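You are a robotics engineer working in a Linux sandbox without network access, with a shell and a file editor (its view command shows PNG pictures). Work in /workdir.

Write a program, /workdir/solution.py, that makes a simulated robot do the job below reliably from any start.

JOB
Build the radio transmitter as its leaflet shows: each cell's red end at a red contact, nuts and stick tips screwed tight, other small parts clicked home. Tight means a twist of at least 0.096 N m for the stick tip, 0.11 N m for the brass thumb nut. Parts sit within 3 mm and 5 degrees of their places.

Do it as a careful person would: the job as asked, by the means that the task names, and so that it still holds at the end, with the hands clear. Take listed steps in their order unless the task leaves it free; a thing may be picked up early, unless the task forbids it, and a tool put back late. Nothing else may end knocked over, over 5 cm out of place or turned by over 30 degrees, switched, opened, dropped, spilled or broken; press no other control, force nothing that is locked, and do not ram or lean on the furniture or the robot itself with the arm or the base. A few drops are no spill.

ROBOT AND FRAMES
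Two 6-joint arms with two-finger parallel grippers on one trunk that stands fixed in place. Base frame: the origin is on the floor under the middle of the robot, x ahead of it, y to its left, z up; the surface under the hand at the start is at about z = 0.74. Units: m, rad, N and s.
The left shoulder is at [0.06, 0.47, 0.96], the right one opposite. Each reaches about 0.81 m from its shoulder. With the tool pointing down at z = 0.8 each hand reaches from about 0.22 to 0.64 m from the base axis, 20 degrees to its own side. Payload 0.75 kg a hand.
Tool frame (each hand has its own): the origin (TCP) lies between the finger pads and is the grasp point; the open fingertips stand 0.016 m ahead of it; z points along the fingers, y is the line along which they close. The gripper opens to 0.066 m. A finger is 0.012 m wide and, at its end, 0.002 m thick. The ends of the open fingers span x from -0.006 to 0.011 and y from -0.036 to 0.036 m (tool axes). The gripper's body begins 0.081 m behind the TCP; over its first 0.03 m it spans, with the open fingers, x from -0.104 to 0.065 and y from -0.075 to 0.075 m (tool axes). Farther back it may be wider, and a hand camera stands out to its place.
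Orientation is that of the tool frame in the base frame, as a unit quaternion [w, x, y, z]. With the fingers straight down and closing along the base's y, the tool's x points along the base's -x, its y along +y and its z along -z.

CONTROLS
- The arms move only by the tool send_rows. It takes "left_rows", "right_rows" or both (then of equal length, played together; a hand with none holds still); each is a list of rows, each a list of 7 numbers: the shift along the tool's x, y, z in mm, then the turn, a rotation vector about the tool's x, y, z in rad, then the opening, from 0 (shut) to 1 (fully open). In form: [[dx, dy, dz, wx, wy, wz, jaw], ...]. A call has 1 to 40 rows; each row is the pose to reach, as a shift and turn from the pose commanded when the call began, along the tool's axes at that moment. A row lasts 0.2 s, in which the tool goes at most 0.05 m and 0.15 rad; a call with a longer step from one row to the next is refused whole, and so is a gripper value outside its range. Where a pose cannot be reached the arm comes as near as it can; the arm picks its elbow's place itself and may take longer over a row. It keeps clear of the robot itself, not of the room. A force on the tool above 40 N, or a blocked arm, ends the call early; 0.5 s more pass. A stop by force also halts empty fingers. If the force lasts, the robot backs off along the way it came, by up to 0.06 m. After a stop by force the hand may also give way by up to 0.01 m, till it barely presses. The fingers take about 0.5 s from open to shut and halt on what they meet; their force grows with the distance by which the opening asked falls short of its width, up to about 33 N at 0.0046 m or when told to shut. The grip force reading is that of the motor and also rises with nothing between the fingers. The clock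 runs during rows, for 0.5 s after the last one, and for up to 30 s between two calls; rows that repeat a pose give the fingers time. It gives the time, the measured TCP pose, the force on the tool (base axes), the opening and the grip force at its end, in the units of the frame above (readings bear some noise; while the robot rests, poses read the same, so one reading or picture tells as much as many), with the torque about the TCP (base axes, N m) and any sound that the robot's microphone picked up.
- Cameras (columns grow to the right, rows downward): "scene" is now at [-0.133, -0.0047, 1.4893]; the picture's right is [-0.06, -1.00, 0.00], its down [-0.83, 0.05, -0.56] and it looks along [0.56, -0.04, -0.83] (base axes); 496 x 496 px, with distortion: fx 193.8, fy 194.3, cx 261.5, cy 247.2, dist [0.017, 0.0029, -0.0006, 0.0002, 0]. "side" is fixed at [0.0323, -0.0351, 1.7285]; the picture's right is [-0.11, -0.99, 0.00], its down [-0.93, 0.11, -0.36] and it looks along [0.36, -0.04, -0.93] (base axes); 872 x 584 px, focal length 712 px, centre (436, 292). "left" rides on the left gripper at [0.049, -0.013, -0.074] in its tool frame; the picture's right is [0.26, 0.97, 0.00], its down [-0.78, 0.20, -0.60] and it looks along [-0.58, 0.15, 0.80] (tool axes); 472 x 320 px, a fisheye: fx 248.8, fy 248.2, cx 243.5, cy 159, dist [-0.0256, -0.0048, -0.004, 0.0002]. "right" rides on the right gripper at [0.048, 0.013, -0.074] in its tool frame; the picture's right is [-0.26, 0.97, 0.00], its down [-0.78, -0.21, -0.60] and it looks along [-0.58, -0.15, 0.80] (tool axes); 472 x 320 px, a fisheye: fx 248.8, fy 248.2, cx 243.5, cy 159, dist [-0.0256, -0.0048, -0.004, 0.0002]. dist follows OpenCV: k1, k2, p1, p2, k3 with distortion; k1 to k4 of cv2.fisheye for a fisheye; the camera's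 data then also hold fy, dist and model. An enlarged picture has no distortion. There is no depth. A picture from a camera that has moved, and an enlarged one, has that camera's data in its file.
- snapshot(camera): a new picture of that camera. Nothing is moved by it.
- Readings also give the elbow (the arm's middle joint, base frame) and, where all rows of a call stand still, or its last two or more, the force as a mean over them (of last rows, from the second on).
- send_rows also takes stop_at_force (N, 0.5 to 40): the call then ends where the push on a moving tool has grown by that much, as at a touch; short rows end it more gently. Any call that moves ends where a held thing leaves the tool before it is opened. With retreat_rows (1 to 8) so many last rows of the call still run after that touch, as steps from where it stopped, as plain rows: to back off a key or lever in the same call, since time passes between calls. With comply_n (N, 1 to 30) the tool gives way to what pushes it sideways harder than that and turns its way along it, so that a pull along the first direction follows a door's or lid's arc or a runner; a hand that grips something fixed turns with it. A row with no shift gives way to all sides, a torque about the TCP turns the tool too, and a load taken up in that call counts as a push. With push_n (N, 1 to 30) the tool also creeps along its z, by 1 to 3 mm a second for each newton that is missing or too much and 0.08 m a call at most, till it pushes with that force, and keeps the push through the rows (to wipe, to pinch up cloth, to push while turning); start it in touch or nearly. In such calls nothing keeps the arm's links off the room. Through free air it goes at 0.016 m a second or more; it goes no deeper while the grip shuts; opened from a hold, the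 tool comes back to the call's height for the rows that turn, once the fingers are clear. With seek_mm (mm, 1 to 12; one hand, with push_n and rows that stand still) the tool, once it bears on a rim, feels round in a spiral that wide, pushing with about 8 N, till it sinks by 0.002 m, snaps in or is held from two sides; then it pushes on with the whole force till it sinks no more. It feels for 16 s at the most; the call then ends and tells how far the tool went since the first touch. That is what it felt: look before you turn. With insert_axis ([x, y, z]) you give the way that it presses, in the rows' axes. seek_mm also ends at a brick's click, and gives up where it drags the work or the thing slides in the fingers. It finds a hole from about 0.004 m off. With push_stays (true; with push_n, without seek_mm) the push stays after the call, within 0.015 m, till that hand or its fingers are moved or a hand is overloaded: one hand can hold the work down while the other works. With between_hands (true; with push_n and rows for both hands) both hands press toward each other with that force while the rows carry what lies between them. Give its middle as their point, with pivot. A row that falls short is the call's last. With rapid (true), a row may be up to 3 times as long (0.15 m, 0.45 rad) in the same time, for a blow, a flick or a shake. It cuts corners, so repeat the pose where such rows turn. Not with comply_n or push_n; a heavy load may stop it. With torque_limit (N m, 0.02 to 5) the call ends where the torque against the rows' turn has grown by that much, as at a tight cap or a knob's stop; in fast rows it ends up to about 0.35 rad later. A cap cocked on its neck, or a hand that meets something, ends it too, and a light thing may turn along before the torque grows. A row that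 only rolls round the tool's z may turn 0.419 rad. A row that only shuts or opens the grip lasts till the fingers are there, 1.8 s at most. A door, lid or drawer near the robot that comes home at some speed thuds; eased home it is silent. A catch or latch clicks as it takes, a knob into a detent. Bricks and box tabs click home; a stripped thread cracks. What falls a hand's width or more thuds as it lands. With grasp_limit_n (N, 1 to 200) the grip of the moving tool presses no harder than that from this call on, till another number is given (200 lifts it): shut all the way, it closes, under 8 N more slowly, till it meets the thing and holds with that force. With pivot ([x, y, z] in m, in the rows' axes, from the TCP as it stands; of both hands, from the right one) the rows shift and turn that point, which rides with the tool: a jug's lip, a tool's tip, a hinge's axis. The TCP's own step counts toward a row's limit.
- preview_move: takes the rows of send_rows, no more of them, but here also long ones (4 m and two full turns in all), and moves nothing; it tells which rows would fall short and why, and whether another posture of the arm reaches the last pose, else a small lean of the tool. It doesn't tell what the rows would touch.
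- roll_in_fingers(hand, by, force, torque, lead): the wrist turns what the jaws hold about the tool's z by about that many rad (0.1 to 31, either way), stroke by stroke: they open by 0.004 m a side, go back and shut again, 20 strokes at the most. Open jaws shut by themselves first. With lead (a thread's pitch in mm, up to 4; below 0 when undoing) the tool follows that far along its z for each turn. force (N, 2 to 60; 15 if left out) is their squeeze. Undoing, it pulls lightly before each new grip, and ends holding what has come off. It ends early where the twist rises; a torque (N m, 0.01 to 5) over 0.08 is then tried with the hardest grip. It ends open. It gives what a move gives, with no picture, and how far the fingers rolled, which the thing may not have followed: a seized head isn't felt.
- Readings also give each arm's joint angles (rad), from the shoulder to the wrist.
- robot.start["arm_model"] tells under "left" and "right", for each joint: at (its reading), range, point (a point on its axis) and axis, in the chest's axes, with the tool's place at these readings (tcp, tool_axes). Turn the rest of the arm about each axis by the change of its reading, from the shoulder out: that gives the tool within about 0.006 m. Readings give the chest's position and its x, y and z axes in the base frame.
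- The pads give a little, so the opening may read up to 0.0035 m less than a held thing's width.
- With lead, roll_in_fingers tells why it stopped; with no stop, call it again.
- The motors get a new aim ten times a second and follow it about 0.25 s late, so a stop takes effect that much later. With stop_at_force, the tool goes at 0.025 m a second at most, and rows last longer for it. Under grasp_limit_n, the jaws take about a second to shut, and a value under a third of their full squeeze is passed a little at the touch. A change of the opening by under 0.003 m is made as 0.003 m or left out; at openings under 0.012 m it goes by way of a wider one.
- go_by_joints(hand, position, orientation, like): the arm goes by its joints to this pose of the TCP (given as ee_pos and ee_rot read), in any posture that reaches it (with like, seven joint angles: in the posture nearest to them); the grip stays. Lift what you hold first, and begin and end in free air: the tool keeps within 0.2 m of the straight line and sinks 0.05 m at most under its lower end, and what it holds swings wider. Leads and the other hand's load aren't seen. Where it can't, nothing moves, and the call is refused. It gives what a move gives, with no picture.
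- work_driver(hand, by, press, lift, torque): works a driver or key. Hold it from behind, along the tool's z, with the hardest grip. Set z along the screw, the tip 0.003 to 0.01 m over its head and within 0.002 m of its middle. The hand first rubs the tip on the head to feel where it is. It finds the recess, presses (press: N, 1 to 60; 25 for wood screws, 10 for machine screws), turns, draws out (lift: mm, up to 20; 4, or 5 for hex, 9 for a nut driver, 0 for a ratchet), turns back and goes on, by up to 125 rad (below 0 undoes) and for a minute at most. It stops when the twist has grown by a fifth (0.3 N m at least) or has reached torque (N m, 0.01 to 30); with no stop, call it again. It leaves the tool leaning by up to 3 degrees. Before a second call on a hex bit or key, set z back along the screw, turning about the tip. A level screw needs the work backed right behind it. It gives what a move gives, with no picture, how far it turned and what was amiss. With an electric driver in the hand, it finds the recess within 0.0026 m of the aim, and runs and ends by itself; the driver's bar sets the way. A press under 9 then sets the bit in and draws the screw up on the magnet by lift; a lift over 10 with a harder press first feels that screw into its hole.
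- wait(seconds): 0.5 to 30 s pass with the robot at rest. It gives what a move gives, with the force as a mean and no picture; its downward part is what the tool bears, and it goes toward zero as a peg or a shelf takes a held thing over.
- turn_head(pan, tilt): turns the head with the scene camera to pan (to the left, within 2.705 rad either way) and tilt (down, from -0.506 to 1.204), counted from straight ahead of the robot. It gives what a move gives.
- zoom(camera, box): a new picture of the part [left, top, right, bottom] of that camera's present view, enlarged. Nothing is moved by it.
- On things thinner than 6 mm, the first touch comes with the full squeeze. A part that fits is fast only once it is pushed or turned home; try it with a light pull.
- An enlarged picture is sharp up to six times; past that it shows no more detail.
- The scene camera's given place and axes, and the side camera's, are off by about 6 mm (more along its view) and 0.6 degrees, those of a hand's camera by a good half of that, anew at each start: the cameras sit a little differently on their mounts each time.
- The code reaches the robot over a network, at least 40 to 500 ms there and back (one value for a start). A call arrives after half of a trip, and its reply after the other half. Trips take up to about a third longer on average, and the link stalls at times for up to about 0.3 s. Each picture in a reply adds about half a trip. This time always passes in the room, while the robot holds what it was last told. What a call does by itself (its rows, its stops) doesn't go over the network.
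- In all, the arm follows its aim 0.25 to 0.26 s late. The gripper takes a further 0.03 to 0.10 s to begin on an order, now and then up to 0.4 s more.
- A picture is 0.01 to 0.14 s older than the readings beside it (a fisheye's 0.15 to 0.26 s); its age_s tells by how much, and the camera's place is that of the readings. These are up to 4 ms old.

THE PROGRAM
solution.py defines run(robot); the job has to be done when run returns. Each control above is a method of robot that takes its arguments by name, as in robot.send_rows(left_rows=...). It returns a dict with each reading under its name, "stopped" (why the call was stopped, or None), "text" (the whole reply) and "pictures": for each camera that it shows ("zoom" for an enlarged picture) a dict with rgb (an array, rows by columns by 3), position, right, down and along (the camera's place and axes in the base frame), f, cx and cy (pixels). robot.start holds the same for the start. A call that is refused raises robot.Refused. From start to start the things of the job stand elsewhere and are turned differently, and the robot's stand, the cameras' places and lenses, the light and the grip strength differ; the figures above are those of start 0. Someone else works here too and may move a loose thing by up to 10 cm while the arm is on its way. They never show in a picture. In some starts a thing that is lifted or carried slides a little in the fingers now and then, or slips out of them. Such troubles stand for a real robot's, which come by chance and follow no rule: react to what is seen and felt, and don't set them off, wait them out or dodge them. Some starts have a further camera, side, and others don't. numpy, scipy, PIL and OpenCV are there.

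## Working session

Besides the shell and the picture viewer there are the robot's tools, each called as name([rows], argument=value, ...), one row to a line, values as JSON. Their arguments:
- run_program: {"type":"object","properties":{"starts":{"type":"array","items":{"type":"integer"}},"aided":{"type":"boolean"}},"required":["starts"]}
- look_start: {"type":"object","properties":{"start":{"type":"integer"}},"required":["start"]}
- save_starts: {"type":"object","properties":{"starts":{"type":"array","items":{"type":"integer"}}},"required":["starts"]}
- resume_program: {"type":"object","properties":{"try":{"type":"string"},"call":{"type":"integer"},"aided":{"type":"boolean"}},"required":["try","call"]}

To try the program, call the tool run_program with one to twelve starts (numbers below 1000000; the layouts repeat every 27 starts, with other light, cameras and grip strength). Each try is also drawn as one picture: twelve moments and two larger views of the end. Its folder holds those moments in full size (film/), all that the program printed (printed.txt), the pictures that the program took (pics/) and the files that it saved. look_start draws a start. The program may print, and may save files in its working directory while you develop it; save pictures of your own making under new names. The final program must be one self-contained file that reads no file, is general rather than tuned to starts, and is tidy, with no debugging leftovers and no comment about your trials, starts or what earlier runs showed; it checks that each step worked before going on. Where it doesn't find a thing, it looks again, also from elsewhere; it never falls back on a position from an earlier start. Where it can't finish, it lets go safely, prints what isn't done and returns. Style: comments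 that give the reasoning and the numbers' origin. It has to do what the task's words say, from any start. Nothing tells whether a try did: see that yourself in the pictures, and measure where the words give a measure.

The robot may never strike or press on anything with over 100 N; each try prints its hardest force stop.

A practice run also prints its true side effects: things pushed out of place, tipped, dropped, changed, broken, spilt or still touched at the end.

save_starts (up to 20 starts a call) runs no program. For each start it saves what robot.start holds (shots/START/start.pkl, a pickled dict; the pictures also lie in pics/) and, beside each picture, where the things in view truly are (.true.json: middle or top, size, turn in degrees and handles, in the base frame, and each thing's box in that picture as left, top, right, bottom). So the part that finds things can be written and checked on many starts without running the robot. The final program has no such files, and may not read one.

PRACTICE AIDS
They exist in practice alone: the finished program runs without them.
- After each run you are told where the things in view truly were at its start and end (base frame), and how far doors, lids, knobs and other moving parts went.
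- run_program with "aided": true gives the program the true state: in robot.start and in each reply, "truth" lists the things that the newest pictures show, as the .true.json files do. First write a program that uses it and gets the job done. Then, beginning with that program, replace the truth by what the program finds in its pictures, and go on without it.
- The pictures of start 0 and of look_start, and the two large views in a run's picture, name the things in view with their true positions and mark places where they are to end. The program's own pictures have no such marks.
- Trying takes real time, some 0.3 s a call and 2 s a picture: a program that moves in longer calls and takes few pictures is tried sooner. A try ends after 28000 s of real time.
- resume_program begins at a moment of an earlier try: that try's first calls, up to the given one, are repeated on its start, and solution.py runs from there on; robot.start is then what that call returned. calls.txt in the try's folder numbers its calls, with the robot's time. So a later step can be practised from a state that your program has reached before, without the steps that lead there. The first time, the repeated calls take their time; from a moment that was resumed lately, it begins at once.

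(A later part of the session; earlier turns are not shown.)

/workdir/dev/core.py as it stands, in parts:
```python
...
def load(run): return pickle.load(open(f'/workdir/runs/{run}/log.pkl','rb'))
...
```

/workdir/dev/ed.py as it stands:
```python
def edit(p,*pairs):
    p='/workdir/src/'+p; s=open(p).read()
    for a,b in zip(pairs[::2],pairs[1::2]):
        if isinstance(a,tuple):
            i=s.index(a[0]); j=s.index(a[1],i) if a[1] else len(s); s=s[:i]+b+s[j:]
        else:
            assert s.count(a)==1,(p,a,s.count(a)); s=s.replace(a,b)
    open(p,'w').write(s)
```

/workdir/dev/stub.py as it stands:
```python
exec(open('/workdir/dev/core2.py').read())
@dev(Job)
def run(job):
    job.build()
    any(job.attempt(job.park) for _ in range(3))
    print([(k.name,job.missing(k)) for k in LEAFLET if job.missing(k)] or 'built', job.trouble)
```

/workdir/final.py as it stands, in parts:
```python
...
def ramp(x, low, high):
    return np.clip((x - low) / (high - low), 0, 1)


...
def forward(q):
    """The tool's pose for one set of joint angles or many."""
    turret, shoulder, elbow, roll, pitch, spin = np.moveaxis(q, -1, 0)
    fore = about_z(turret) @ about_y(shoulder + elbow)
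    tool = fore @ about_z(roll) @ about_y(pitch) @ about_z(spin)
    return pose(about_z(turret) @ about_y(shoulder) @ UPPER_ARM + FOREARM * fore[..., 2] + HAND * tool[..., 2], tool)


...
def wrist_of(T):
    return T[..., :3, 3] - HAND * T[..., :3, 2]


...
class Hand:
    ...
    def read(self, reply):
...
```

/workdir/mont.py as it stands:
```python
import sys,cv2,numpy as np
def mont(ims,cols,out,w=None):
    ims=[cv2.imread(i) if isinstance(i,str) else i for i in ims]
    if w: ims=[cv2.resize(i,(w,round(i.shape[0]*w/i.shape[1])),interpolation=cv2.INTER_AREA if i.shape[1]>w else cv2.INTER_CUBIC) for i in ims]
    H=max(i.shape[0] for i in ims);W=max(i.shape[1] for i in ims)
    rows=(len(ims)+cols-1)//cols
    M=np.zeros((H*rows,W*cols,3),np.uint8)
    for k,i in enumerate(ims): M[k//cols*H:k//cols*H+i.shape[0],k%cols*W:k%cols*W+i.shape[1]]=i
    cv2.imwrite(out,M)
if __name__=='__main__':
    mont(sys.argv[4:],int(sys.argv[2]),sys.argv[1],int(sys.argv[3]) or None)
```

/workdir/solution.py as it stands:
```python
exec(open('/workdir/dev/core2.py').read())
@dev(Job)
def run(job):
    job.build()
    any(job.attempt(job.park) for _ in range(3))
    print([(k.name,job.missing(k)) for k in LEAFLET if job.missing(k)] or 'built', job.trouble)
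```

```bash
cd /workdir && sed -n '795,826p' runs/051_start244/trace.txt | cut -c1-230; sed -n '128,141p' runs/050_start233/trace.txt | cut -c1-230; cat src/30_kinematics.py; sed -n '1,110p' src/50_planning.py
```

```text
1890 case 0.78 1400 [ 0.26 -0.35  0.1 ] [-0.06 -0.14 -0.18]
1896 case 0.79 1400 [-0.1   0.03  0.  ] [-0.02  0.01  0.1 ]
1896 examined stick tip 0.80 220 [ 0.03 -0.34  0.03 -0.77  0.38  0.  ]
1902 overview case 0.90 [-0.01 -0.03  0.05 -0.   -0.    0.  ]
1902 == state stick tip 2229s
1902 options [(4.6, [-55, -169, 7], 52, 0)]
1911 measure stick tip 2 1.94 0.63 [ -54.47 -167.49    6.72] [ 0.87  0.48 -0.02]
1911 grip 3.25 right [ -44.4  -161.91   17.47] [-0.35 -0.19 -0.92] 13.20
1916 last look stick tip 0.78 99 0.85 [-0.03  0.56  0.12] [ 0.26 -0.39  0.17]
1922 settled 5 [-0.32  0.22 -0.78] 1.10
1923 gripped 11.80 13.20
1926 in hand stick tip 0.83 0.76 71 [-0.04  0.1   0.27 -0.14  0.96 -0.02]
1926 release 2.34 False [-152.59   20.      1.63] [0.26 0.   0.97] [ 0.8   0.   -0.59]
1931 in hand stick tip 0.91 0.90 79 [-0.06  0.22  0.01  0.19  0.8  -0.05]
1942 !! TROUBLE Trouble the right arm was stopped: out of reach @ play:186 < inch:232 < settle:246 < put:138
1952 settled 3 [-0.6  -0.02 -0.09] 1.60
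1961 overview case 0.90 [ 0.01 -0.01  0.05 -0.   -0.    0.  ]
1961 == state stick tip 2272s
1961 options [(3.4, [-56, -167, 7], 52, 0)]
1968 measure stick tip 2 1.88 0.46 [ -56.29 -167.04    6.86] [ 0.88  0.47 -0.02]
1968 grip 3.14 right [ -46.15 -161.57   17.6 ] [-0.35 -0.19 -0.92] 13.20
1973 last look stick tip 0.77 97 0.85 [0.17 0.31 0.1 ] [ 0.17 -0.37  0.59]
1977 settled 3 [-0.46 -0.35  0.14] 1.50
1978 gripped 11.80 13.20
1981 in hand stick tip 0.82 0.80 60 [ 0.17  0.09 -0.35  0.09  0.71 -0.03]
1981 release 2.31 False [-152.59   20.      1.63] [0.26 0.   0.97] [ 0.8 -0.  -0.6]
1986 in hand stick tip 0.43 0.73 79 [-1.75  0.47  0.3   0.15  1.53 -0.13]
1986 release 2.72 False [-152.59   20.      1.63] [0.26 0.   0.97] [ 0.82 -0.   -0.58]
1989 in hand stick tip 0.75 0.39 79 [-0.11  0.03 -0.44  0.05  0.03 -0.  ]
1992 !! TROUBLE Trouble the right arm was stopped: out of reach @ play:186 < inch:232 < settle:246 < put:138
2001 settled 2 [-0.53 -0.1  -0.  ] 2.30
2010 overview case 0.91 [ 0.01 -0.03  0.05 -0.   -0.    0.  ]
 448 sink [-1.09  0.03  0.83] [0.14 0.47 0.1 ] [-1.4  0.   1.7] 1
 449 sink [-1.12  0.06  0.7 ] [0.1  0.51 0.1 ] [-2.4  1.5  3.4] 1
 450 sink [-0.38 -0.07  0.38] [0.17 0.45 0.44] [-5.   3.4  5.7] 1
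 458 case 0.72 1400 [ 0.38 -0.13  0.59] [-0.23 -0.16  0.01]
 463 case 0.72 1400 [-0.67  0.54  0.37] [-0.16  0.19  0.  ]
 463 examined stick unit 0.75 726 [ 0.05 -0.14  0.56  0.18  0.24  0.43]
 470 overview case 0.75 [-0.22  0.73  0.01  0.   -0.    0.  ]
 470 == state radio module 576s
 470 options [(2.7, [-119, -134, 12], 0, 0)]
 480 measure radio module 2 1.53 1.53 [-118.01 -133.76   12.6 ] [-0.19  0.98  0.  ]
 480 grip 2.90 right [-119.7  -125.16   22.88] [ 0.14 -0.69 -0.71] 7.60
 482 !! TROUBLE Trouble the right arm was stopped: out of reach @ play:186 < follow:207 < travel:82 < approach:69
 492 overview case 0.74 [-0.23  0.71  0.01 -0.   -0.    0.  ]
 492 == state radio module 671s
# ----------------------------------------------------------------------------------------------
# The arm's geometry (robot.start["arm_model"], turned back to all joints at zero), in the frame
# of its shoulder: a turret, two pitch joints, then roll, pitch and roll about one wrist point.
# ----------------------------------------------------------------------------------------------

SHOULDERS = {'left': np.array([60.0, 470, 960]), 'right': np.array([60.0, -470, 960])}
JOINT_SIGNS = {'left': np.array([-1, 1, 1, -1, 1, -1]), 'right': np.ones(6)}
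UPPER_ARM, FOREARM, HAND = np.array([59.6, 0, 300]), 300.0, 199.8
UPPER_LENGTH, UPPER_LEAN = np.linalg.norm(UPPER_ARM), np.arctan2(UPPER_ARM[0], UPPER_ARM[2])
TRUNK_EDGE = np.array([120, -112])      # x and z of the trunk's upper front edge


def linkage(q):
    """The tool's pose, and a point on each joint's axis and its direction."""
    turret = about_z(q[0])
    upper = turret @ about_y(q[1])
    fore = upper @ about_y(q[2])
    rolled = fore @ about_z(q[3])
    tool = rolled @ about_y(q[4]) @ about_z(q[5])
    elbow = upper @ UPPER_ARM
    wrist = elbow + FOREARM * fore[:, 2]
    points = np.array([np.zeros(3), np.zeros(3), elbow, wrist, wrist, wrist])
    axes = np.array([EZ, turret[:, 1], turret[:, 1], fore[:, 2], rolled[:, 1], tool[:, 2]])
    return pose(wrist + HAND * tool[:, 2], tool), points, axes


def forward(q):
    """The tool's pose for one set of joint angles or many."""
    turret, shoulder, elbow, roll, pitch, spin = np.moveaxis(q, -1, 0)
    fore = about_z(turret) @ about_y(shoulder + elbow)
    tool = fore @ about_z(roll) @ about_y(pitch) @ about_z(spin)
    return pose(about_z(turret) @ about_y(shoulder) @ UPPER_ARM + FOREARM * fore[..., 2] + HAND * tool[..., 2], tool)


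def clear_of_trunk(q):
    """Whether the robot lets its hand be there: balls on the hand against the trunk's edge.

    The edge and the balls' sizes are fitted to what preview_move refuses, and hold 8 mm to spare.
    """
    balls = np.array([[0, 36, 0, 16], [0, -36, 0, 16], [0, 55, -50, 16], [0, -55, -50, 16], [0, 60, -96, 25], [0, -60, -96, 25],
                      [49, 0, -74, 11], [49, 0, -110, 13], [-80, 0, -100, 9], [-50, 0, -140, 53], [0, 0, -200, 45]])
    T = forward(q)
    beyond = (T[..., [0, 2], :3] @ balls[:, :3].T + T[..., [0, 2], 3:] - TRUNK_EDGE[:, None]).clip(0)
    return (np.linalg.norm(beyond, axis=-2) > balls[:, 3]).all(-1)


def jacobian(q):
    """The nudge of the tool per radian of each joint (columns)."""
    T, points, axes = linkage(q)
    return np.vstack([np.cross(axes, T[:3, 3] - points).T, axes.T])


def wrist_of(T):
    return T[..., :3, 3] - HAND * T[..., :3, 2]


def inverse(T):
    """Joint angles (elbow up, wrist bent down) for one tool pose or many; the arm is straight if it is too far."""
    x, y, z = np.moveaxis(wrist_of(T), -1, 0)
    bend = np.arccos(np.clip((x * x + y * y + z * z - UPPER_LENGTH ** 2 - FOREARM ** 2)
                             / (2 * UPPER_LENGTH * FOREARM), -1, 1))
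    turret = np.arctan2(y, x)
    shoulder = (np.arctan2(np.hypot(x, y), z) - UPPER_LEAN
                - np.arctan2(FOREARM * np.sin(bend), UPPER_LENGTH + FOREARM * np.cos(bend)))
    elbow = bend + UPPER_LEAN
    R = about_y(-shoulder - elbow) @ about_z(-turret) @ T[..., :3, :3]
    return np.stack([turret, shoulder, elbow, np.arctan2(R[..., 1, 2], R[..., 0, 2]),
                     np.arccos(np.clip(R[..., 2, 2], -1, 1)), np.arctan2(R[..., 2, 1], -R[..., 2, 0])], -1)
# ----------------------------------------------------------------------------------------------
# Planning: every way to hold a part has a price at every place, infinite where the hand can't be.
# A price of 1 is about the risk of setting a part down and taking it up once more.
# ----------------------------------------------------------------------------------------------

MAX_REACH = 598.0       # of the wrist from the shoulder; the arm is straight, and wild, at 606
NOTCH = 7.5 * DEG       # a stroke of screwing is planned and sent in steps of this size


def skin(pieces, spacing, low=-np.inf, high=np.inf):
    """Points about spacing apart on the sides of some pieces, between two heights."""
    points = []
    for piece in pieces:
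        for share in np.linspace(0, 1, int(np.ptp([piece.low[0, 2], piece.high[0, 2]]) / spacing) + 2):
            section = piece.low + share * (piece.high - piece.low)
            for a, b in zip(section, np.roll(section, -1, 0)):
                points.append(np.linspace(a, b, int(np.linalg.norm(b - a) / spacing) + 1, endpoint=False))
    points = np.vstack(points)
    return points[(points[:, 2] >= low) & (points[:, 2] <= high)]


# The gripper's rail, motor housing, camera and wrist in the tool frame, as seen and as described.
BODY = skin([block(0, 0, 50, 150, -111, -81, 'black'), block(-64, 0, 80, 70, -140, -81, 'black'),
             block(45, 0, 40, 56, -111, -62, 'black'), block(0, 0, 90, 90, -245, -140, 'black')], 17)


@functools.cache
def hand_shape(opening):
    """Points on the hand in three groups, each with its margins: (sideways, above, price if it is less)."""
    fingers = finger_pieces(opening)
    return ((BODY, ((8, 4, np.inf), (16, 9, 0.3))),
            (skin(fingers, 8, high=-8), ((2, 2, np.inf), (4, 3, 0.4), (8, 5, 0.2))),
            (skin(fingers, 3, low=-8), ((1, 0.4, np.inf), (2, 1.5, 0.4), (4, 2.5, 0.25), (8, 0.4, 0.1))))


class Terrain:
    """The height of some things [(mesh, pose)] over every square mm of the table."""

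    SKY = View(np.zeros((1120, 680, 3), np.uint8), 1e5, 340, 560, pose(1e5 * EZ, np.diag([1.0, -1, -1])))

    def __init__(self, things):
        nearness = Drawing(self.SKY, things).nearness.astype(float)
        self.widened = {0: np.where(nearness > 0, 1e5 - 1 / np.maximum(nearness, 1e-9), TABLE).astype(np.float32)}

    @staticmethod
    def cells(points):
        return (np.clip((560.5 - points[..., 1]).astype(np.int32), 0, 1119),
                np.clip((340.5 + points[..., 0]).astype(np.int32), 0, 679))

    def under(self, points, margin=0):
        """The greatest height within margin mm of each point; the least for a margin below 0."""
        if margin not in self.widened:
            disc = cv2.getStructuringElement(cv2.MORPH_ELLIPSE, (2 * abs(margin) + 1,) * 2)
            self.widened[margin] = (cv2.dilate if margin > 0 else cv2.erode)(self.widened[0], disc)
        return self.widened[margin][self.cells(points)]

    def crowding(self, tools, shape):
        """The price of each tool pose for how near it brings a shape (as of hand_shape) to anything."""
        price = np.zeros(len(tools))
        for points, margins in shape:
            alive = np.flatnonzero(np.isfinite(price))
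            for some in np.array_split(alive, len(alive) // 1000 + 1):
                T = tools[some].astype(np.float32)
                world = points.astype(np.float32) @ T[:, :3, :3].transpose(0, 2, 1) + T[:, None, :3, 3]
                for sideways, above, fine in margins:
                    price[some] += np.where((world[..., 2] - self.under(world, sideways)).min(1) < above, fine, 0)
        return price


def terrain_of(things):
    return remembered_terrain(tuple((mesh, T.tobytes()) for mesh, T in things))


@functools.lru_cache(6)
def remembered_terrain(things):
    return Terrain([(mesh, np.frombuffer(T).reshape(4, 4)) for mesh, T in things])


def awkwardness(hand, tools):
    """The price of each tool pose for the arm: stretched, folded, or with the wrist near a limit or straight."""
    own = inv(hand.model.base) @ tools
    q, wrist = inverse(own) - hand.model.x[:6], wrist_of(own)
    reach = np.linalg.norm(wrist, axis=-1)
    # The arm model ends the shoulder's range at 1.22 rad, the wrist's pitch at 2.2 and its roll at 3.05.
    able = ((reach < MAX_REACH) & (np.hypot(wrist[..., 0], wrist[..., 1]) > 210) & (q[..., 1] < 1.21) & (np.abs(q[..., 3]) < 2)
            & (q[..., 4] > 0.3) & (q[..., 4] < 2.1) & (np.abs(q[..., 5]) < 2.85) & clear_of_trunk(q))
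    return np.where(able, ramp(reach, 550, 590) ** 2 + ramp(reach, 590, MAX_REACH) + 0.6 * ramp(q[..., 4], 0.65, 0.3)
                    + 0.5 * ramp(q[..., 1], 1.17, 1.21) + 0.3 * ramp(np.abs(q[..., 5]), 2.4, 2.85), np.inf)


def twins(kind, round_count):
    """The turns about its own z that leave a part looking the same."""
    count = kind.symmetry or round_count
    return pose(R=about_z(np.arange(count) * 2 * np.pi / count))


@dataclass
class Grips:
    """Poses G of the tool in a part's frame, each with the width between the pads and a price."""
    G: np.ndarray
    width: np.ndarray
    price: np.ndarray


@functools.cache
def grips_of(kind):
    """Each pinch from every side, both ways round, deep or with the very tips, if the hand clears the part itself."""
    found = []
    for point, axis, width, price in kind.pinches:
        first, slants = -EZ, np.arange(-60, 61, 5) if kind is COVER else np.arange(0, 181, 5 if kind.symmetry else 7.5)
```

```bash
cd /workdir && ls runs/051_start244 | head; sed -n '1,200p' dev/core2.py; grep -n "^ *194[0-3]\b" runs/051_start244/calls.txt | cut -c1-600
```

```text
calls.txt
film
film.png
log.pkl
pics
printed.txt
prof.txt
solution.py
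states.pkl
trace.txt
import sys,glob,pickle,time,os; sys.path.insert(0,'/workdir/dev'); sys.path.insert(0,'/workdir')
import numpy as np
np.set_printoptions(precision=2,suppress=True,linewidth=200)
class Trace:
    def __init__(s): s.out=[]; s.quiet=(); s.file=sys.stdout; s.calls=lambda:0
    def __call__(s,*a):
        if a[0] in s.quiet: return
        print('%4d'%s.calls(),*[('%.2f'%x if isinstance(x,(float,np.floating)) else x) for x in a],file=s.file,flush=True)
    def heard(s,r):
        for l in r['text'].split('\n'):
            if 'heard' in l or 'stopped' in l.lower() and 'stops so' not in l: s('   >>',l[:200])
    def fault(s,e):
        import traceback
        s('!! TROUBLE',type(e).__name__,e,'@',' < '.join('%s:%d'%(f.name,f.lineno) for f in traceback.extract_tb(e.__traceback__)[::-1][:4]))
    def keep(s,tag,**k):
        def conv(x):
            if isinstance(x,View): return dict(view=vdump(x))
            if isinstance(x,Shot): return dict(view=vdump(x.view))
            if isinstance(x,Kind): return dict(kind=x.name)
            if isinstance(x,Mesh):
                for n,m in named().items():
                    if m is x: return dict(mesh=n)
                return dict(pieces=[p.__dict__ for p in x.pieces])
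            if isinstance(x,(list,tuple)): return [conv(y) for y in x]
            return x
        s.out.append(dict(tag=tag,call=s.calls(),**{a:conv(b) for a,b in k.items()}))
trace=Trace(); trace.quiet=('travel','stock','calib','from above')
for _f in sorted(glob.glob('/workdir/src/*.py')): exec(compile(open(_f).read(),_f,'exec'))
_s=open('/workdir/dev/core.py').read(); exec(_s[_s.index('def load(run)'):])
from mont import mont
KINDS={k.name:k for k in LEAFLET}
TRUTH={'lithium cell':CELL,'stick unit':STICK,'radio module':RADIO,'display module':DISPLAY,'transmitter cover':COVER,'brass thumb nut':NUT,'trim knob':KNOB,'stick tip':TIP,'transmitter aerial':AERIAL}
def named(): return dict(board=BOARD,case=CASE,**{k.name:k.mesh for k in LEAFLET})
def unconv(x):
    if isinstance(x,dict) and len(x)==1:
        (k,v),=x.items()
        if k=='view': return vload(v)
        if k=='kind': return KINDS[v]
        if k=='mesh': return named()[v]
        if k=='pieces': return Mesh([Piece(p['low'],p['high'],*p['colours'],p['is_round']) for p in v])
    if isinstance(x,list): return [unconv(y) for y in x]
    return x
def kept(run,*tags):
    d=glob.glob(f'/workdir/runs/{run}*/log.pkl'); assert len(d)==1,d
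    return [{k:unconv(v) for k,v in o.items()} for o in pickle.load(open(d[0],'rb'))['out'] if not tags or o['tag'] in tags]
def origin_of(start): return np.array([485,-20,748.])+[*{3:(100,0),21:(50,-50),24:(50,-50),26:(0,-50)}.get(start%27,(0,0)),0]
def this_start(): return int(os.getcwd().split('start')[-1].split('_')[0])
def dump_state(B):
    d={k:v for k,v in B.__dict__.items() if k not in('robot','hands','fitted','loose','overhead','hold','refuted','trouble')}
    d['hold']=B.hold and (B.hold.hand.side,B.hold.kind.name,B.hold.G,B.hold.width,B.hold.origin)
    d['hands']=[{**{a:b for a,b in h.__dict__.items() if a not in('robot','reply')},'model':dict(h.model.__dict__)} for h in B.hands]
    for n in('fitted','loose','refuted'): d[n]=[{**p.__dict__,'kind':p.kind.name} for p in getattr(B,n)]
    return pickle.dumps(d)
def load_state(cls,robot,blob):
    d=pickle.loads(blob); B=cls.__new__(cls); B.__dict__.update(d); B.robot=robot; B.hands=[]
    for e in d['hands']:
        h=Hand.__new__(Hand); h.__dict__.update(e); h.robot=robot; h.model=Calibration.__new__(Calibration); h.model.__dict__.update(e['model']); B.hands.append(h)
    B.shaken=False; B.trouble=None
    for n in('fitted','loose','refuted'): setattr(B,n,[Part(**{**p,'kind':KINDS[p['kind']]}) for p in d.get(n,[])])
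    if d['hold']: B.hold=Hold(B.hands[d['hold'][0]=='right'],KINDS[d['hold'][1]],*d['hold'][2:])
    return B
def dev(cls,resume=None):
    """resume=(run,call)"""
    def deco(f):
        def run(robot):
            R=Spy(robot); c0=resume[1] if resume else 0; trace.calls=lambda:c0+len(R.log); states={}
            B=load_state(cls,R,pickle.load(open(glob.glob(f'/workdir/runs/{resume[0]}*/states.pkl')[0],'rb'))[c0]) if resume else cls(R)
            trace.file=open('trace.txt','w')
            def mark(txt=''): states[trace.calls()]=dump_state(B); trace('== state',txt,'%.0fs'%(time.time()-t0))
            trace.mark=mark; t0=time.time()
            import cProfile,pstats; pr=cProfile.Profile(); pr.enable()
            try: f(B)
            finally:
                pr.disable(); pstats.Stats(pr,stream=open('prof.txt','w')).sort_stats('cumtime').print_stats(45)
                pickle.dump(states,open('states.pkl','wb')); pickle.dump(dict(out=trace.out,log=R.log),open('log.pkl','wb')); print('calls',trace.calls(),'real %.0f s'%(time.time()-t0))
        return run
    return deco
def state(run,call=None):
    S=pickle.load(open(glob.glob(f'/workdir/runs/{run}*/states.pkl')[0],'rb')); return load_state(Job,None,S[call or max(S)])
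1940:1940 3577.4 s send_rows
1941:1941 3578.7 s send_rows
1942:1942 3579.8 s send_rows
1943:1943 3581.1 s wait
```

```bash
cd /workdir && cat > /tmp/r1.py <<'EOF'
exec(open('/workdir/dev/core2.py').read())
for run,calls in (('051_start244',(1940,1941,1942,1992)),('050_start233',(481,482))):
    L=pickle.load(open(f'/workdir/runs/{run}/log.pkl','rb'))['log']
    for c in calls:
        e=L[c-1]
        print(run,c,type(e), [k for k in e] if isinstance(e,dict) else len(e))
        r=e[2] if not isinstance(e,dict) else e.get('reply',e)
        print(r['text'][:900] if 'text' in r else r)
EOF
python3 /tmp/r1.py | cut -c1-400
```

```text
051_start244 1940 <class 'dict'> ['name', 'k', 'r']
{'name': 'send_rows', 'k': {'right_rows': [[1.1225499057497679, -0.43547081633704465, 0.6404424860276663, 0.0014225444987934685, 0.0006582515242382458, -0.001873871981299313, 0.0], [1.1225499057497679, -0.43547081633704465, 0.6404424860276663, 0.0014225444987934685, 0.0006582515242382458, -0.001873871981299313, 0.0]]}, 'r': {'stopped': None, 'text': "time_s: 3577.4\nleft_ee_pos: [0.3335, 0.4402, 1
051_start244 1941 <class 'dict'> ['name', 'k', 'r']
{'name': 'send_rows', 'k': {'right_rows': [[1.0805909232426423, -0.47706213813785325, 0.6299243351718928, 0.0016241432746794617, 0.0005198384118228184, -0.0018499876310947092, 0.0], [1.0805909232426423, -0.47706213813785325, 0.6299243351718928, 0.0016241432746794617, 0.0005198384118228184, -0.0018499876310947092, 0.0]]}, 'r': {'stopped': None, 'text': "time_s: 3578.7\nleft_ee_pos: [0.3335, 0.4402,
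051_start244 1942 <class 'dict'> ['name', 'k', 'r']
{'name': 'send_rows', 'k': {'right_rows': [[2.365055567656384, 1.1673758142704855, -1.759335939267089, -0.0025803982971419163, -0.00021036703310691157, -0.004985148931348746, 0.0], [2.365055567656384, 1.1673758142704855, -1.759335939267089, -0.0025803982971419163, -0.00021036703310691157, -0.004985148931348746, 0.0]]}, 'r': {'stopped': None, 'text': "time_s: 3579.8\nleft_ee_pos: [0.3335, 0.4402, 1
051_start244 1992 <class 'dict'> ['name', 'k', 'r']
{'name': 'send_rows', 'k': {'right_rows': [[1.0515268900290273, -1.3073490987047762, 2.879105852636428, 0.002455415178689812, 0.003267959193600107, -0.0003732653290821586, 0.0], [1.0515268900290273, -1.3073490987047762, 2.879105852636428, 0.002455415178689812, 0.003267959193600107, -0.0003732653290821586, 0.0]]}, 'r': {'stopped': None, 'text': "time_s: 3664.9\nleft_ee_pos: [0.3335, 0.4402, 1.0066]
050_start233 481 <class 'dict'> ['name', 'k', 'r']
{'name': 'send_rows', 'k': {'right_rows': [[0.0, 0.0, 0.0, 0.0, 0.0, 0.0, 0.3333333333333333], [0.0, 0.0, 0.0, 0.0, 0.0, 0.0, 0.3333333333333333]]}, 'r': {'stopped': None, 'text': "time_s: 919.9\nleft_ee_pos: [0.3335, 0.4399, 1.0058]\nleft_ee_rot: [-0.007, 0.0, 1.0, 0.001]\nleft_contact_force: [0.0, -0.6, 0.1]\nleft_mean force: [-0.12, 0.18, -0.07]\nleft_ft_torque: [-0.01, 0.0, 0.03]\nleft_gripper
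050_start233 482 <class 'dict'> ['name', 'k', 'r']
{'name': 'send_rows', 'k': {'right_rows': [[2.099699960894327, 1.490564864721705, 1.8161175107325107, -0.013142220517535703, -0.013189272721192025, 0.12581510300394264, 0.3333333333333333], [4.0734706677113195, 2.9441035100828117, 3.6028368177326513, -0.027533837163955736, -0.02525804588949224, 0.251427555825092, 0.3333333333333333], [5.924941883834833, 4.357878787529501, 5.359002970420619, -0.043
```

```bash
cd /workdir && cat > /tmp/r1.py <<'EOF'
exec(open('/workdir/dev/core2.py').read())
for run,calls in (('051_start244',(1941,1942,1992)),('050_start233',(482,))):
    L=pickle.load(open(f'/workdir/runs/{run}/log.pkl','rb'))['log']
    for c in calls:
        r=L[c-1]['r']
        print(run,c)
        print('\n'.join(l for l in r['text'].split('\n') if not l.startswith('left'))[:1200])
        q=np.delete(r['right_joint angles'],2)
        balls = np.array([[0, 36, 0, 16], [0, -36, 0, 16], [0, 55, -50, 16], [0, -55, -50, 16], [0, 60, -96, 25], [0, -60, -96, 25],
                      [49, 0, -74, 11], [49, 0, -110, 13], [-80, 0, -100, 9], [-50, 0, -140, 53], [0, 0, -200, 45]])
        T = forward(q)
        beyond = (T[..., [0, 2], :3] @ balls[:, :3].T + T[..., [0, 2], 3:] - TRUNK_EDGE[:, None]).clip(0)
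        print('trunk', np.linalg.norm(beyond, axis=-2)-balls[:,3], 'reach', np.linalg.norm(wrist_of(T)), wrist_of(T))
EOF
python3 /tmp/r1.py | cut -c1-400
```

```text
051_start244 1941
time_s: 3578.7
right_ee_pos: [0.3183, 0.0153, 0.7773]
right_ee_rot: [0.46, -0.039, 0.887, 0.009]
right_contact_force: [-0.1, -1.6, 1.0]
right_ft_torque: [-0.02, 0.02, -0.03]
right_gripper_width: 0.0118
right_finger_force: 33.0
right_joint angles: [1.372, 0.89, 0.0, 1.459, -1.25, 0.983, 2.142]
right_elbow: [0.113, -0.2051, 1.1029]
right joints allow a turn about the tool's z of: [0.873, -0.698]
chest position: [-0.0001, 0.0, 0.9599]
chest axes: [[1.0, 0.0, 0.0], [0.0, 1.0, 0.0], [0.0, 0.0, 1.0]]
head pan, tilt: [0.002, 0.948]
trunk [119.87 125.4   77.62  86.07  30.71  39.93  39.18   7.81 106.2   20.14  -0.98] reach 489.05047553652304 [ 95.64 474.75 -68.09]
051_start244 1942
time_s: 3579.8
right_ee_pos: [0.3185, 0.0152, 0.7772]
right_ee_rot: [0.46, -0.039, 0.887, 0.009]
right_contact_force: [0.2, -1.5, 0.9]
right_ft_torque: [0.02, 0.03, -0.02]
right_gripper_width: 0.0118
right_finger_force: 33.4
right_joint angles: [1.372, 0.89, 0.0, 1.459, -1.25, 0.983, 2.142]
right_elbow: [0.113, -0.2051, 1.1029]
right hand out of reach, approached as far as the arm can: row 1 (row 1: the arm would meet the robot's body; short by 0.003 m and 0.0 rad)
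right joints allow a turn about the tool's z of: [0.873, -0.698]
chest position: [-0.0001, 0.0, 0.9599]
chest axes: [[1.0, 0.0, 0.0], [0.0, 1.0, 0.0], [0.0, 0.0, 1.0]]
head pan, tilt: [0.002, 0.948]
trunk [119.87 125.4   77.62  86.07  30.71  39.93  39.18   7.81 106.2   20.14  -0.98] reach 489.05047553652304 [ 95.64 474.75 -68.09]
051_start244 1992
time_s: 3664.9
right_ee_pos: [0.3188, 0.0147, 0.7795]
right_ee_rot: [0.463, -0.037, 0.886, 0.007]
right_contact_force: [-1.0, -3.0, 1.8]
right_ft_torque: [-0.08, -0.01, -0.1]
right_gripper_width: 0.0118
right_finger_force: 32.9
right_joint angles: [1.374, 0.887, 0.0, 1.457, -1.248, 0.991, 2.14]
right_elbow: [0.1131, -0.2049, 1.1029]
right hand out of reach, approached as far as the arm can: row 1 (row 1: the arm would meet the robot's body; short by 0.004 m and 0.0 rad)
right joints allow a turn about the tool's z of: [0.873, 0.0]
chest position: [-0.0001, 0.0, 0.9599]
chest axes: [[1.0, 0.0, 0.0], [0.0, 1.0, 0.0], [0.0, 0.0, 1.0]]
head pan, tilt: [0.002, 0.948]
trunk [119.71 124.98  77.4   85.44  30.38  39.16  38.85   7.39 106.59  21.09   0.91] reach 489.407835809363 [ 94.81 475.55 -66.21]
050_start233 482
time_s: 922.2
right_ee_pos: [0.3266, -0.1444, 0.8303]
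right_ee_rot: [0.16, 0.924, 0.048, 0.344]
right_contact_force: [-0.7, -3.2, 1.1]
right_ft_torque: [0.13, 0.08, 0.11]
right_gripper_width: 0.0218
right_finger_force: 0.0
right_joint angles: [1.225, 0.511, 0.0, 1.885, -0.949, 1.042, -1.391]
right_elbow: [0.1271, -0.2831, 1.193]
right hand out of reach, approached as far as the arm can: row 6 (row 6: the arm would meet the robot's body; short by 0.002 m and 0.105 rad)
right joints allow a turn about the tool's z of: [0.0, -1.571]
chest position: [0.0, 0.0001, 0.9601]
chest axes: [[1.0, 0.0, 0.0], [0.0, 1.0, 0.0], [0.0, 0.0, 1.0]]
head pan, tilt: [-0.002, 0.951]
trunk [129.62 131.2  102.14  99.06  83.26  65.51 139.19 131.03  11.89   0.43  80.32] reach 402.40624888674216 [136.33 378.41  12.12]
```

```bash
cd /workdir && grep -n "clear_of_trunk" src/*.py; sed -n '110,306p' src/50_planning.py; sed -n '128,170p' runs/051_start247/trace.txt | cut -c1-200
```

```text
src/30_kinematics.py:35:def clear_of_trunk(q):
src/50_planning.py:86:            & (q[..., 4] > 0.3) & (q[..., 4] < 2.1) & (np.abs(q[..., 5]) < 2.85) & clear_of_trunk(q))
src/60_bench.py:76:            if not crowded and clear_of_trunk(path).all():
        first, slants = -EZ, np.arange(-60, 61, 5) if kind is COVER else np.arange(0, 181, 5 if kind.symmetry else 7.5)
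        if axis is EZ:      # end to end, which serves only to get a lying part out of a tight place
            first, slants = (-EY, np.arange(-90, 91, 7.5)) if kind.symmetry else (-EX, np.zeros(1))
        for slant, way, (depth, shallow) in itertools.product(slants * DEG, (1, -1), ((11, 0), (13.3, 0.25))):
            along = rot(slant * axis) @ first
            R = np.c_[np.cross(way * axis, along), way * axis, along]
            G = pose(point - R @ (PAD[0], 0, depth), R)
            if not kind.mesh.contains(apply(G, np.vstack([points for points, _ in hand_shape(width + 3)]))).any():
                # A part that reaches up to the lens shows only against the dark fingers.
                to_lens = np.linalg.norm(kind.corners - apply(G, MOUNTS['left'][:3, 3] * (1, 0, 1)), axis=1).min()
                found.append((G, width, price + shallow + 0.5 * ramp(to_lens, 42, 30)))
    return Grips(*map(np.array, zip(*found)))


def slewed(tools, slew):
    """Tool poses turned about the upright through the pads."""
    R = about_z(slew) @ tools[..., :3, :3]
    return pose(tools[..., :3, 3] + (tools[..., :3, :3] - R) @ PAD, R)


def slewed_width(width, slew):
    """The room that a part needs between slewed fingers, which pass along about 24 mm of it."""
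    return width / np.cos(slew) + 24 * abs(np.tan(slew))


def holding_prices(hands, terrain, poses, grips, slew=0.0):
    """The price for each hand of each grip on the part at each of the poses: an array hands x poses x grips.

    The hand comes from above with the jaws 2.5 mm wider on each side, best with the pads upright.
    """
    upright = -poses[:, 2, :3] @ grips.G[:, :3, 2].T
    askew = np.abs(poses[:, 2, :3] @ grips.G[:, :3, 1].T)
    rows, columns = np.nonzero((upright > np.cos(56 * DEG)) & (askew < np.sin(50 * DEG)))
    tools = slewed(poses[rows] @ grips.G[columns], slew)
    arm = np.array([awkwardness(hand, tools) for hand in hands])
    slant = np.arccos(upright[rows, columns].clip(0, 1))
    price = grips.price[columns] + 4 * askew[rows, columns] ** 2 + (slant / (55 * DEG)) ** 3
    for width in np.unique(grips.width):
        some = np.flatnonzero(np.isfinite(arm).any(0) & (grips.width[columns] == width))
        price[some] += terrain.crowding(tools[some], hand_shape(round(slewed_width(width, slew) + 5)))
    prices = np.full((len(hands), *upright.shape), np.inf, np.float32)
    prices[:, rows, columns] = arm + price
    return prices


def taking_prices(hands, terrain, kind, T):
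    """Twins of a part's pose, a slew of the tool for each, and the holding prices for them.

    If no grip is easy, the jaws may come slewed and turn the part square as they shut. The pads'
    friction of 0.3 lets them do so from 15 degrees, and from 30 across a part's narrow side.
    """
    if not kind.symmetry:
        T = nearest_twin(T, pose(R=swing(EZ, T[:3, 2]) @ about_z(np.arctan2(T[1, 2], T[0, 2]))), 0)
    poses, grips = T @ twins(kind, 36), grips_of(kind)
    prices = {0: holding_prices(hands, terrain, poses, grips)}
    if prices[0].min() > 1.2 and kind is not COVER and (kind.symmetry or abs(T[2, 2]) < 0.9):
        for slew, fine in ((15 * DEG, 0.6), (30 * DEG, np.where(grips.width < 0.95 * kind.radius, 1.2, np.inf))):
            prices |= {s: holding_prices(hands, terrain, poses, grips, s) + fine for s in (slew, -slew)}
    return np.tile(poses, (len(prices), 1, 1)), np.repeat(list(prices), len(poses)), np.concatenate(list(prices.values()), 1)


def free_spots(terrain, kind):
    """Places spread over the bare board that have room for the part, and a price for the lack of more."""
    spots = np.array([(x, y, 0.0) for x in range(-180, 80, 5) for y in range(-270, 280, 5)])
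    room = cv2.distanceTransform((terrain.widened[0] < 0.5).astype(np.uint8), cv2.DIST_L2, 5)[terrain.cells(spots)]
    inset = np.minimum(spots[:, 0] - BOARD_X[0], BOARD_Y[1] - np.abs(spots[:, 1]))
    inset = 2 * (inset - min(0.6 * kind.radius + 10, 60))
    # Near the front and the middle both hands reach, from all sides.
    price = 0.6 * ramp(np.minimum(room - 0.9 * kind.radius, inset), 40, 0) + 0.001 * np.hypot(spots[:, 0] + 150, spots[:, 1] - 20)
    fits, chosen = (room > min(0.9 * kind.radius, 85)) & (inset > 0), []
    for k in np.argsort(price):
        if fits[k] and len(chosen) < 12 and all(np.hypot(*(spots[k] - spots[j])[:2]) > 55 for j in chosen):
            chosen.append(k)
    return spots[chosen], price[chosen]


class Plan:
    """The cheapest way for a part to a seat, from any grip: at once, or by way of rests on the board."""

    def __init__(self, hands, terrain, kind, seat):
        self.hands, self.terrain, self.kind, self.grips = hands, terrain, kind, grips_of(kind)
        self.poses = seat @ twins(kind, 36)
        self.seats, self.rested = len(self.poses), False
        # Seating is the delicate step, so what is awkward there counts double.
        self.weight, self.remaining = np.full(self.seats, 2.0), np.zeros(self.seats)
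        self.onward = 2 * holding_prices(hands, terrain, self.poses, self.grips).min(1)
        self.least = self.onward.min()

    def add_rests(self, aside=False):
        """Take in the ways to set the part down on the board, and find what remains to be paid from each."""
        kind, self.rested = self.kind, True
        spots, tightness = free_spots(self.terrain, kind)
        # A part that is let go a little aslant falls upright, which saves the wrist that much of a turn.
        aslant = [(0, kind.rights), (0, -kind.rights)] if kind.rights else []
        if kind.symmetry == 2:
            aslant += [(b, a) for a, b in aslant]
        turns = Rotation.from_euler('xy', kind.rests + aslant, degrees=True).as_matrix()
        rests = pose([-turn @ kind.middle * (1, 1, 0) - EZ * (kind.corners @ turn[2]).min() for turn in turns], turns)
        yaws = pose(R=about_z(np.arange(0, 360, 30) * DEG))
        poses = pose(spots)[:, None, None, None] @ yaws[:, None] @ rests[:, None, None] @ twins(kind, 2)
        shape, poses = poses.shape[:4], poses.reshape(-1, 4, 4)
        prices = holding_prices(self.hands, self.terrain, poses, self.grips)
        blocked = self.terrain.crowding(poses, [(skin(kind.pieces, 8), [(4, -1.5, np.inf)])])
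        for _ in range(3):
            onward = (prices + self.onward[:, None]).min((0, 2)).reshape(shape).min(3)
            # A part turns a little as it is let go, so a rest is the better for good neighbours.
            onward = np.mean([np.clip(np.roll(onward, k, 2), onward, onward + 2) for k in (-1, 0, 0, 1)], axis=0)
            if not kind.symmetry:
                standing = np.abs(turns[:, 2, 2]) > 0.999
                onward[:, standing] = onward[:, standing].min(2, keepdims=True)
            onward[:, len(kind.rests):] = onward[:, :1] + 0.15
            remaining = np.repeat(1 + onward + tightness[:, None, None], shape[3]) + blocked
            by_rest = (prices + remaining[:, None]).min(1, initial=np.inf)
            self.onward = np.minimum(self.onward, by_rest)
        if aside:
            self.onward = by_rest
        self.poses, self.remaining = np.vstack([self.poses, poses]), np.r_[self.remaining, remaining]
        self.weight = np.r_[self.weight, np.ones(len(poses))]

    def bar_seat(self):
        """Leave only the ways that end in a rest: the part is to be moved aside, not fitted."""
        self.add_rests(aside=True)
        self.remaining[:self.seats], self.least = np.inf, np.inf

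    def best_grip(self, T, terrain, rng):
        """For the part at T: the price of the whole way, the hand, the twin of T that is meant, the grip and its width."""
        poses, slews, taking = taking_prices(self.hands, terrain, self.kind, T)
        # A little chance among grips that are about as good keeps a failure from repeating itself.
        taking += 0.25 * rng.random((len(self.hands), 1, len(self.grips.G)))
        if not self.rested and (taking + self.onward[:, None]).min() > taking.min() + self.least + 1.2:
            self.add_rests()
        total = taking + self.onward[:, None]
        side, twin, grip = np.unravel_index(total.argmin(), total.shape)
        G = inv(poses[twin]) @ slewed(poses[twin] @ self.grips.G[grip], slews[twin])
        return total.min(), self.hands[side], poses[twin], G, self.grips.width[grip]

    def best_release(self, hold, meant):
        """For the part as it is held: the price of the rest of the way, its next pose, and whether that is the seat."""
        # The margins are there to take up a grip that is a little off the one that was meant.
        off = np.linalg.norm(apply(inv(hold.G), self.kind.corners) - apply(inv(meant), self.kind.corners), axis=1).max()
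        held = Grips(np.array([hold.G, meant]), np.full(2, hold.width),
                     np.array([0, 0.1 * off ** 2 / (1 + self.kind.radius / 30)]))
        total = self.weight * holding_prices([hold.hand], self.terrain, self.poses, held)[0].min(1) + self.remaining
        if not self.rested and total.min() > self.least + 3:
            self.add_rests()
            return self.best_release(hold, meant)
        return total.min(), self.poses[total.argmin()], total.argmin() < self.seats


def widest_stroke(hand, terrain, kind, T, G, width):
    """The longest run of twins of a round part's pose, clockwise from above, through which a grip can turn it."""
    poses = T @ twins(kind, 48)[::-1]
    price = awkwardness(hand, poses @ G) + terrain.crowding(poses @ G, hand_shape(round(width + 9)))
    fine = np.tile(price < min(price.min() + 0.7, 10), 2)
    lengths = [np.argmin(np.r_[fine[k:k + 44], False]) for k in range(48)]
    run = (np.argmax(lengths) + np.arange(max(lengths))) % 48
    return poses[run], price[run].mean() if len(run) else np.inf


def case_price(hands, room, case, loose):
    """How ill the empty case stands at a pose: the price of its worst seat, and of loose parts that it makes hard to take."""
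    things, worst = [*room, (BOARD, IDENTITY), (CASE, case)], 1
    bare = Terrain(things)
    hard = sum(max(hardship(hands, bare, part.kind, part.T) - 1, 0) for part in loose if np.linalg.norm(part.middle) < 160)
    cover = next(part for part in loose if part.kind is COVER)
    for kind in LEAFLET:
        for seat in kind.seats:
            prices = holding_prices(hands, Terrain(things), case @ seat @ twins(kind, 24), grips_of(kind))
            if kind is COVER:       # the board has no room to hand it across
                prices = np.maximum(prices.min((1, 2)), taking_prices(hands, bare, COVER, cover.T)[2].min((1, 2)))
            worst = max(worst, prices.min())
            things.append((kind.mesh, case @ seat))
    return worst + hard


@functools.cache
def pokes():
    """Attitudes of the shut hand, slanted up to 55 degrees: the turn, the lowest point of its fingers, and a price."""
    bearing, slant, roll = np.mgrid[0:360:15, 0:56:5, 0:360:45].reshape(3, -1) * DEG
    turns, ends = about_z(bearing) @ about_y(np.pi - slant) @ about_z(roll), oblong(3.75, 0, 10.5, 4.4, 16)
    shares = np.exp(-2 * (turns[:, 2] @ ends.T))
    return turns, shares @ ends / shares.sum(1, keepdims=True), (slant / (40 * DEG)) ** 2 + 0.3 * np.abs(np.cos(roll))


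def poke_prices(hands, terrain, spot):
    """The tool poses that put the shut fingers on a spot, and each one's price for each hand."""
    turns, points, price = pokes()
    tools = pose(spot - np.einsum('nij,nj->ni', turns, points), turns)
    prices = np.array([price + awkwardness(hand, tools) for hand in hands])
    some = np.flatnonzero(np.isfinite(prices).any(0))
    prices[:, some] += terrain.crowding(tools[some], hand_shape(0))
    return tools, prices


def hardship(hands, terrain, kind, T):
    """How hard a part is to take, up to 7: the least price, lowered by every other grip that is nearly as good."""
    return -0.5 * np.log(np.exp(-taking_prices(hands, terrain, kind, T)[2].min(1) / 0.5).sum() + 1e-6)
 450 sink [-0.7   0.12  1.31] [0.4  0.31 0.23] [-2.1  1.5  0.7] 0
 451 sink [-0.62  0.12  0.7 ] [0.4  0.31 0.18] [-3.6  3.5  4.1] 0
 459 case 0.74 1400 [0.01 0.15 0.09] [-0.12 -0.1   0.07]
 464 case 0.72 1400 [-0.26  0.65  0.06] [-0.09  0.19  0.  ]
 464 examined stick unit 0.77 712 [-0.2   0.19  0.43  0.1   0.33  0.14]
 471 overview case 0.78 [ 0.15  0.22  0.03  0.   -0.   -0.  ]
 471 == state radio module 562s
 471 options [(6.4, [102, 46, 12], 0, 0)]
 480 measure radio module 2 1.40 1.40 [101.35  45.86  11.64] [-0.95 -0.31 -0.01]
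 480 grip 6.10 left [89.65 46.04 19.33] [ 0.5  -0.11 -0.86] 7.60
 485 last look radio module 0.92 320 0.62 [ 0.33 -0.02 -0.14] [-0.29 -0.65 -0.13]
 486 settled 0 [ 1.78 -2.01 16.25] 10.40
 486 !! TROUBLE Trouble the fingers are held up above the radio module @ approach:81 < take:93 < carry:138 < fit_one:210
 496 overview case 0.79 [ 0.18  0.2   0.03  0.   -0.   -0.  ]
 496 == state radio module 647s
 496 options [(7.2, [105, 44, 12], 0, 0)]
 504 measure radio module 2 1.47 1.47 [104.78  43.32  11.44] [-0.96 -0.29 -0.01]
 504 grip 7.12 left [91.95 43.39 21.09] [ 0.49 -0.12 -0.86] 7.60
 511 last look radio module 0.92 326 0.63 [ 0.53 -0.04 -0.1 ] [-0.02 -0.42 -0.28]
 512 settled 0 [ 1.92 -1.36 13.57] 7.70
 512 !! TROUBLE Trouble the fingers are held up above the radio module @ approach:81 < take:93 < carry:138 < fit_one:210
 522 overview case 0.79 [ 0.2   0.2   0.03  0.   -0.   -0.  ]
 522 == state radio module 727s
 522 options [(6.9, [108, 41, 12], 0, 0)]
 529 measure radio module 2 1.52 1.52 [108.11  40.96  11.32] [-0.96 -0.26  0.  ]
 529 grip 7.06 left [116.31  59.6   22.15] [ 0.31 -0.53 -0.79] 16.00
 535 last look radio module 0.74 299 0.59 [-0.9   0.54  0.03] [0.36 0.16 0.02]
 540 settled 4 [0.93 0.11 1.  ] 0.20
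 541 gripped 15.00 16.00
 544 in hand radio module 0.59 0.68 146 [ 0.95  2.77 -0.29 -0.45 -0.29  0.05]
 544 release 4.20 False [-145.   111.5   12. ] [-0. -1.  0.] [ 0.61 -0.   -0.79]
 549 in hand radio module 0.65 0.65 156 [ 0.1  -0.15 -0.02 -0.2  -0.03 -0.05]
 553 settled 3 [0.62 0.59 0.89] 0.70
 568 measure radio module 2 1.35 1.35 [-144.68   90.23   12.57] [-0.01 -1.   -0.01]
 568 grip 2.89 right [-144.64   92.16   20.36] [ 0.01  0.5  -0.86] 36.00
 573 last look radio module 0.01 325 -0.93 [0.51 0.14 0.  ] [-0.1   0.07  0.18]
 573 !! TROUBLE Trouble the radio module has moved @ approach:78 < take:93 < carry:138 < fit_one:210
 582 overview case 0.81 [ 0.19  0.2   0.03  0.   -0.   -0.  ]
 582 == state radio module 800s
 582 options [(2.9, [-126, 8, 12], 0, 0)]
 589 measure radio module 2 1.50 1.50 [-125.83    7.69   12.58] [ 0.   -1.   -0.01]
 589 grip 2.98 right [-125.82   10.29   21.1 ] [-0.    0.43 -0.9 ] 36.00
 593 last look radio module 0.97 324 0.68 [-0.06  0.28 -0.09] [-0.2   0.12  0.  ]
```

```bash
cd /workdir && python3 - <<'EOF'
exec(open('dev/ed.py').read())
edit('30_kinematics.py',
'''def clear_of_trunk(q):
    """Whether the robot lets its hand be there: balls on the hand against the trunk's edge.

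    The edge and the balls' sizes are fitted to what preview_move refuses, and hold 8 mm to spare.
''',
'''def trunk_clearance(q):
    """How far the hand is from where the robot would not let it be: balls on the hand against the trunk's edge.

    The edge and the balls' sizes are fitted to what preview_move refuses, and hold up to 8 mm to spare.
''',
'''    return (np.linalg.norm(beyond, axis=-2) > balls[:, 3]).all(-1)
''',
'''    return (np.linalg.norm(beyond, axis=-2) - balls[:, 3]).min(-1)
''')
edit('50_planning.py',
'''    reach = np.linalg.norm(wrist, axis=-1)
    # The arm model''',
'''    reach, clearance = np.linalg.norm(wrist, axis=-1), trunk_clearance(q)
    # The arm model''',
''' & (np.abs(q[..., 5]) < 2.85) & clear_of_trunk(q))''', ''' & (np.abs(q[..., 5]) < 2.85) & (clearance > 0))''',
'''                    + 0.5 * ramp(q[..., 1], 1.17, 1.21) + 0.3 * ramp(np.abs(q[..., 5]), 2.4, 2.85), np.inf)''',
'''                    + 0.5 * ramp(q[..., 1], 1.17, 1.21) + 0.3 * ramp(np.abs(q[..., 5]), 2.4, 2.85)
                    + 0.8 * ramp(clearance, 8, 0), np.inf)''',
'''stretched, folded, or with the wrist near a limit or straight."""''',
'''stretched, folded, near the trunk, or with the wrist near a limit or straight."""')
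edit('60_bench.py', 'if not crowded and clear_of_trunk(path).all():', 'if not crowded and trunk_clearance(path).min() > 4:')
EOF
sed "s/@dev(Job)/@dev(Job, resume=('050_start242',325))/; s/    job.build()/    for k in (STICK,):\n        for _ in range(8):\n            if job.missing(k): job.attempt(job.fit_one,k)/" dev/stub.py > solution.py; grep -n "== state" runs/050_start242/trace.txt | head -8; cat solution.py
```

```text
11: 129 == state cell 288s
39: 190 == state cell 352s
68: 258 == state stick unit 415s
93: 325 == state stick unit 480s
117: 407 == state stick unit 553s
132: 459 == state stick unit 593s
147: 506 == state stick unit 639s
162: 557 == state stick unit 679s
exec(open('/workdir/dev/core2.py').read())
@dev(Job, resume=('050_start242',325))
def run(job):
    for k in (STICK,):
        for _ in range(8):
            if job.missing(k): job.attempt(job.fit_one,k)
    any(job.attempt(job.park) for _ in range(3))
    print([(k.name,job.missing(k)) for k in LEAFLET if job.missing(k)] or 'built', job.trouble)  File "<stdin>", line 27
    '''stretched, folded, near the trunk, or with the wrist near a limit or straight."""')
    ^
SyntaxError: unterminated triple-quoted string literal (detected at line 28)
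```

```bash
cd /workdir && python3 - <<'EOF'
exec(open('dev/ed.py').read())
edit('30_kinematics.py',
'def clear_of_trunk(q):', 'def trunk_clearance(q):',
'Whether the robot lets its hand be there: balls on', 'How far the hand is from where the robot would not let it be: balls on',
'and hold 8 mm to spare.', 'and hold up to 8 mm to spare.',
'    return (np.linalg.norm(beyond, axis=-2) > balls[:, 3]).all(-1)', '    return (np.linalg.norm(beyond, axis=-2) - balls[:, 3]).min(-1)')
edit('50_planning.py',
'    reach = np.linalg.norm(wrist, axis=-1)\n', '    reach, clearance = np.linalg.norm(wrist, axis=-1), trunk_clearance(q)\n',
' & clear_of_trunk(q))', ' & (clearance > 0))',
'2.4, 2.85), np.inf)', '2.4, 2.85)\n                    + 0.8 * ramp(clearance, 8, 0), np.inf)',
'stretched, folded, or with the wrist', 'stretched, folded, near the trunk, or with the wrist')
edit('60_bench.py', 'if not crowded and clear_of_trunk(path).all():', 'if not crowded and trunk_clearance(path).min() > 4:')
EOF
grep -n "def ramp" -A4 src/10_geometry.py; sed -n '78,90p' src/50_planning.py; grep -rn clear_of_trunk src dev | head
```

```text
82:def ramp(x, low, high):
83-    return np.clip((x - low) / (high - low), 0, 1)
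84-
85-
86-def skew(v):

def awkwardness(hand, tools):
    """The price of each tool pose for the arm: stretched, folded, near the trunk, or with the wrist near a limit or straight."""
    own = inv(hand.model.base) @ tools
    q, wrist = inverse(own) - hand.model.x[:6], wrist_of(own)
    reach, clearance = np.linalg.norm(wrist, axis=-1), trunk_clearance(q)
    # The arm model ends the shoulder's range at 1.22 rad, the wrist's pitch at 2.2 and its roll at 3.05.
    able = ((reach < MAX_REACH) & (np.hypot(wrist[..., 0], wrist[..., 1]) > 210) & (q[..., 1] < 1.21) & (np.abs(q[..., 3]) < 2)
            & (q[..., 4] > 0.3) & (q[..., 4] < 2.1) & (np.abs(q[..., 5]) < 2.85) & (clearance > 0))
    return np.where(able, ramp(reach, 550, 590) ** 2 + ramp(reach, 590, MAX_REACH) + 0.6 * ramp(q[..., 4], 0.65, 0.3)
                    + 0.5 * ramp(q[..., 1], 1.17, 1.21) + 0.3 * ramp(np.abs(q[..., 5]), 2.4, 2.85)
                    + 0.8 * ramp(clearance, 8, 0), np.inf)
```

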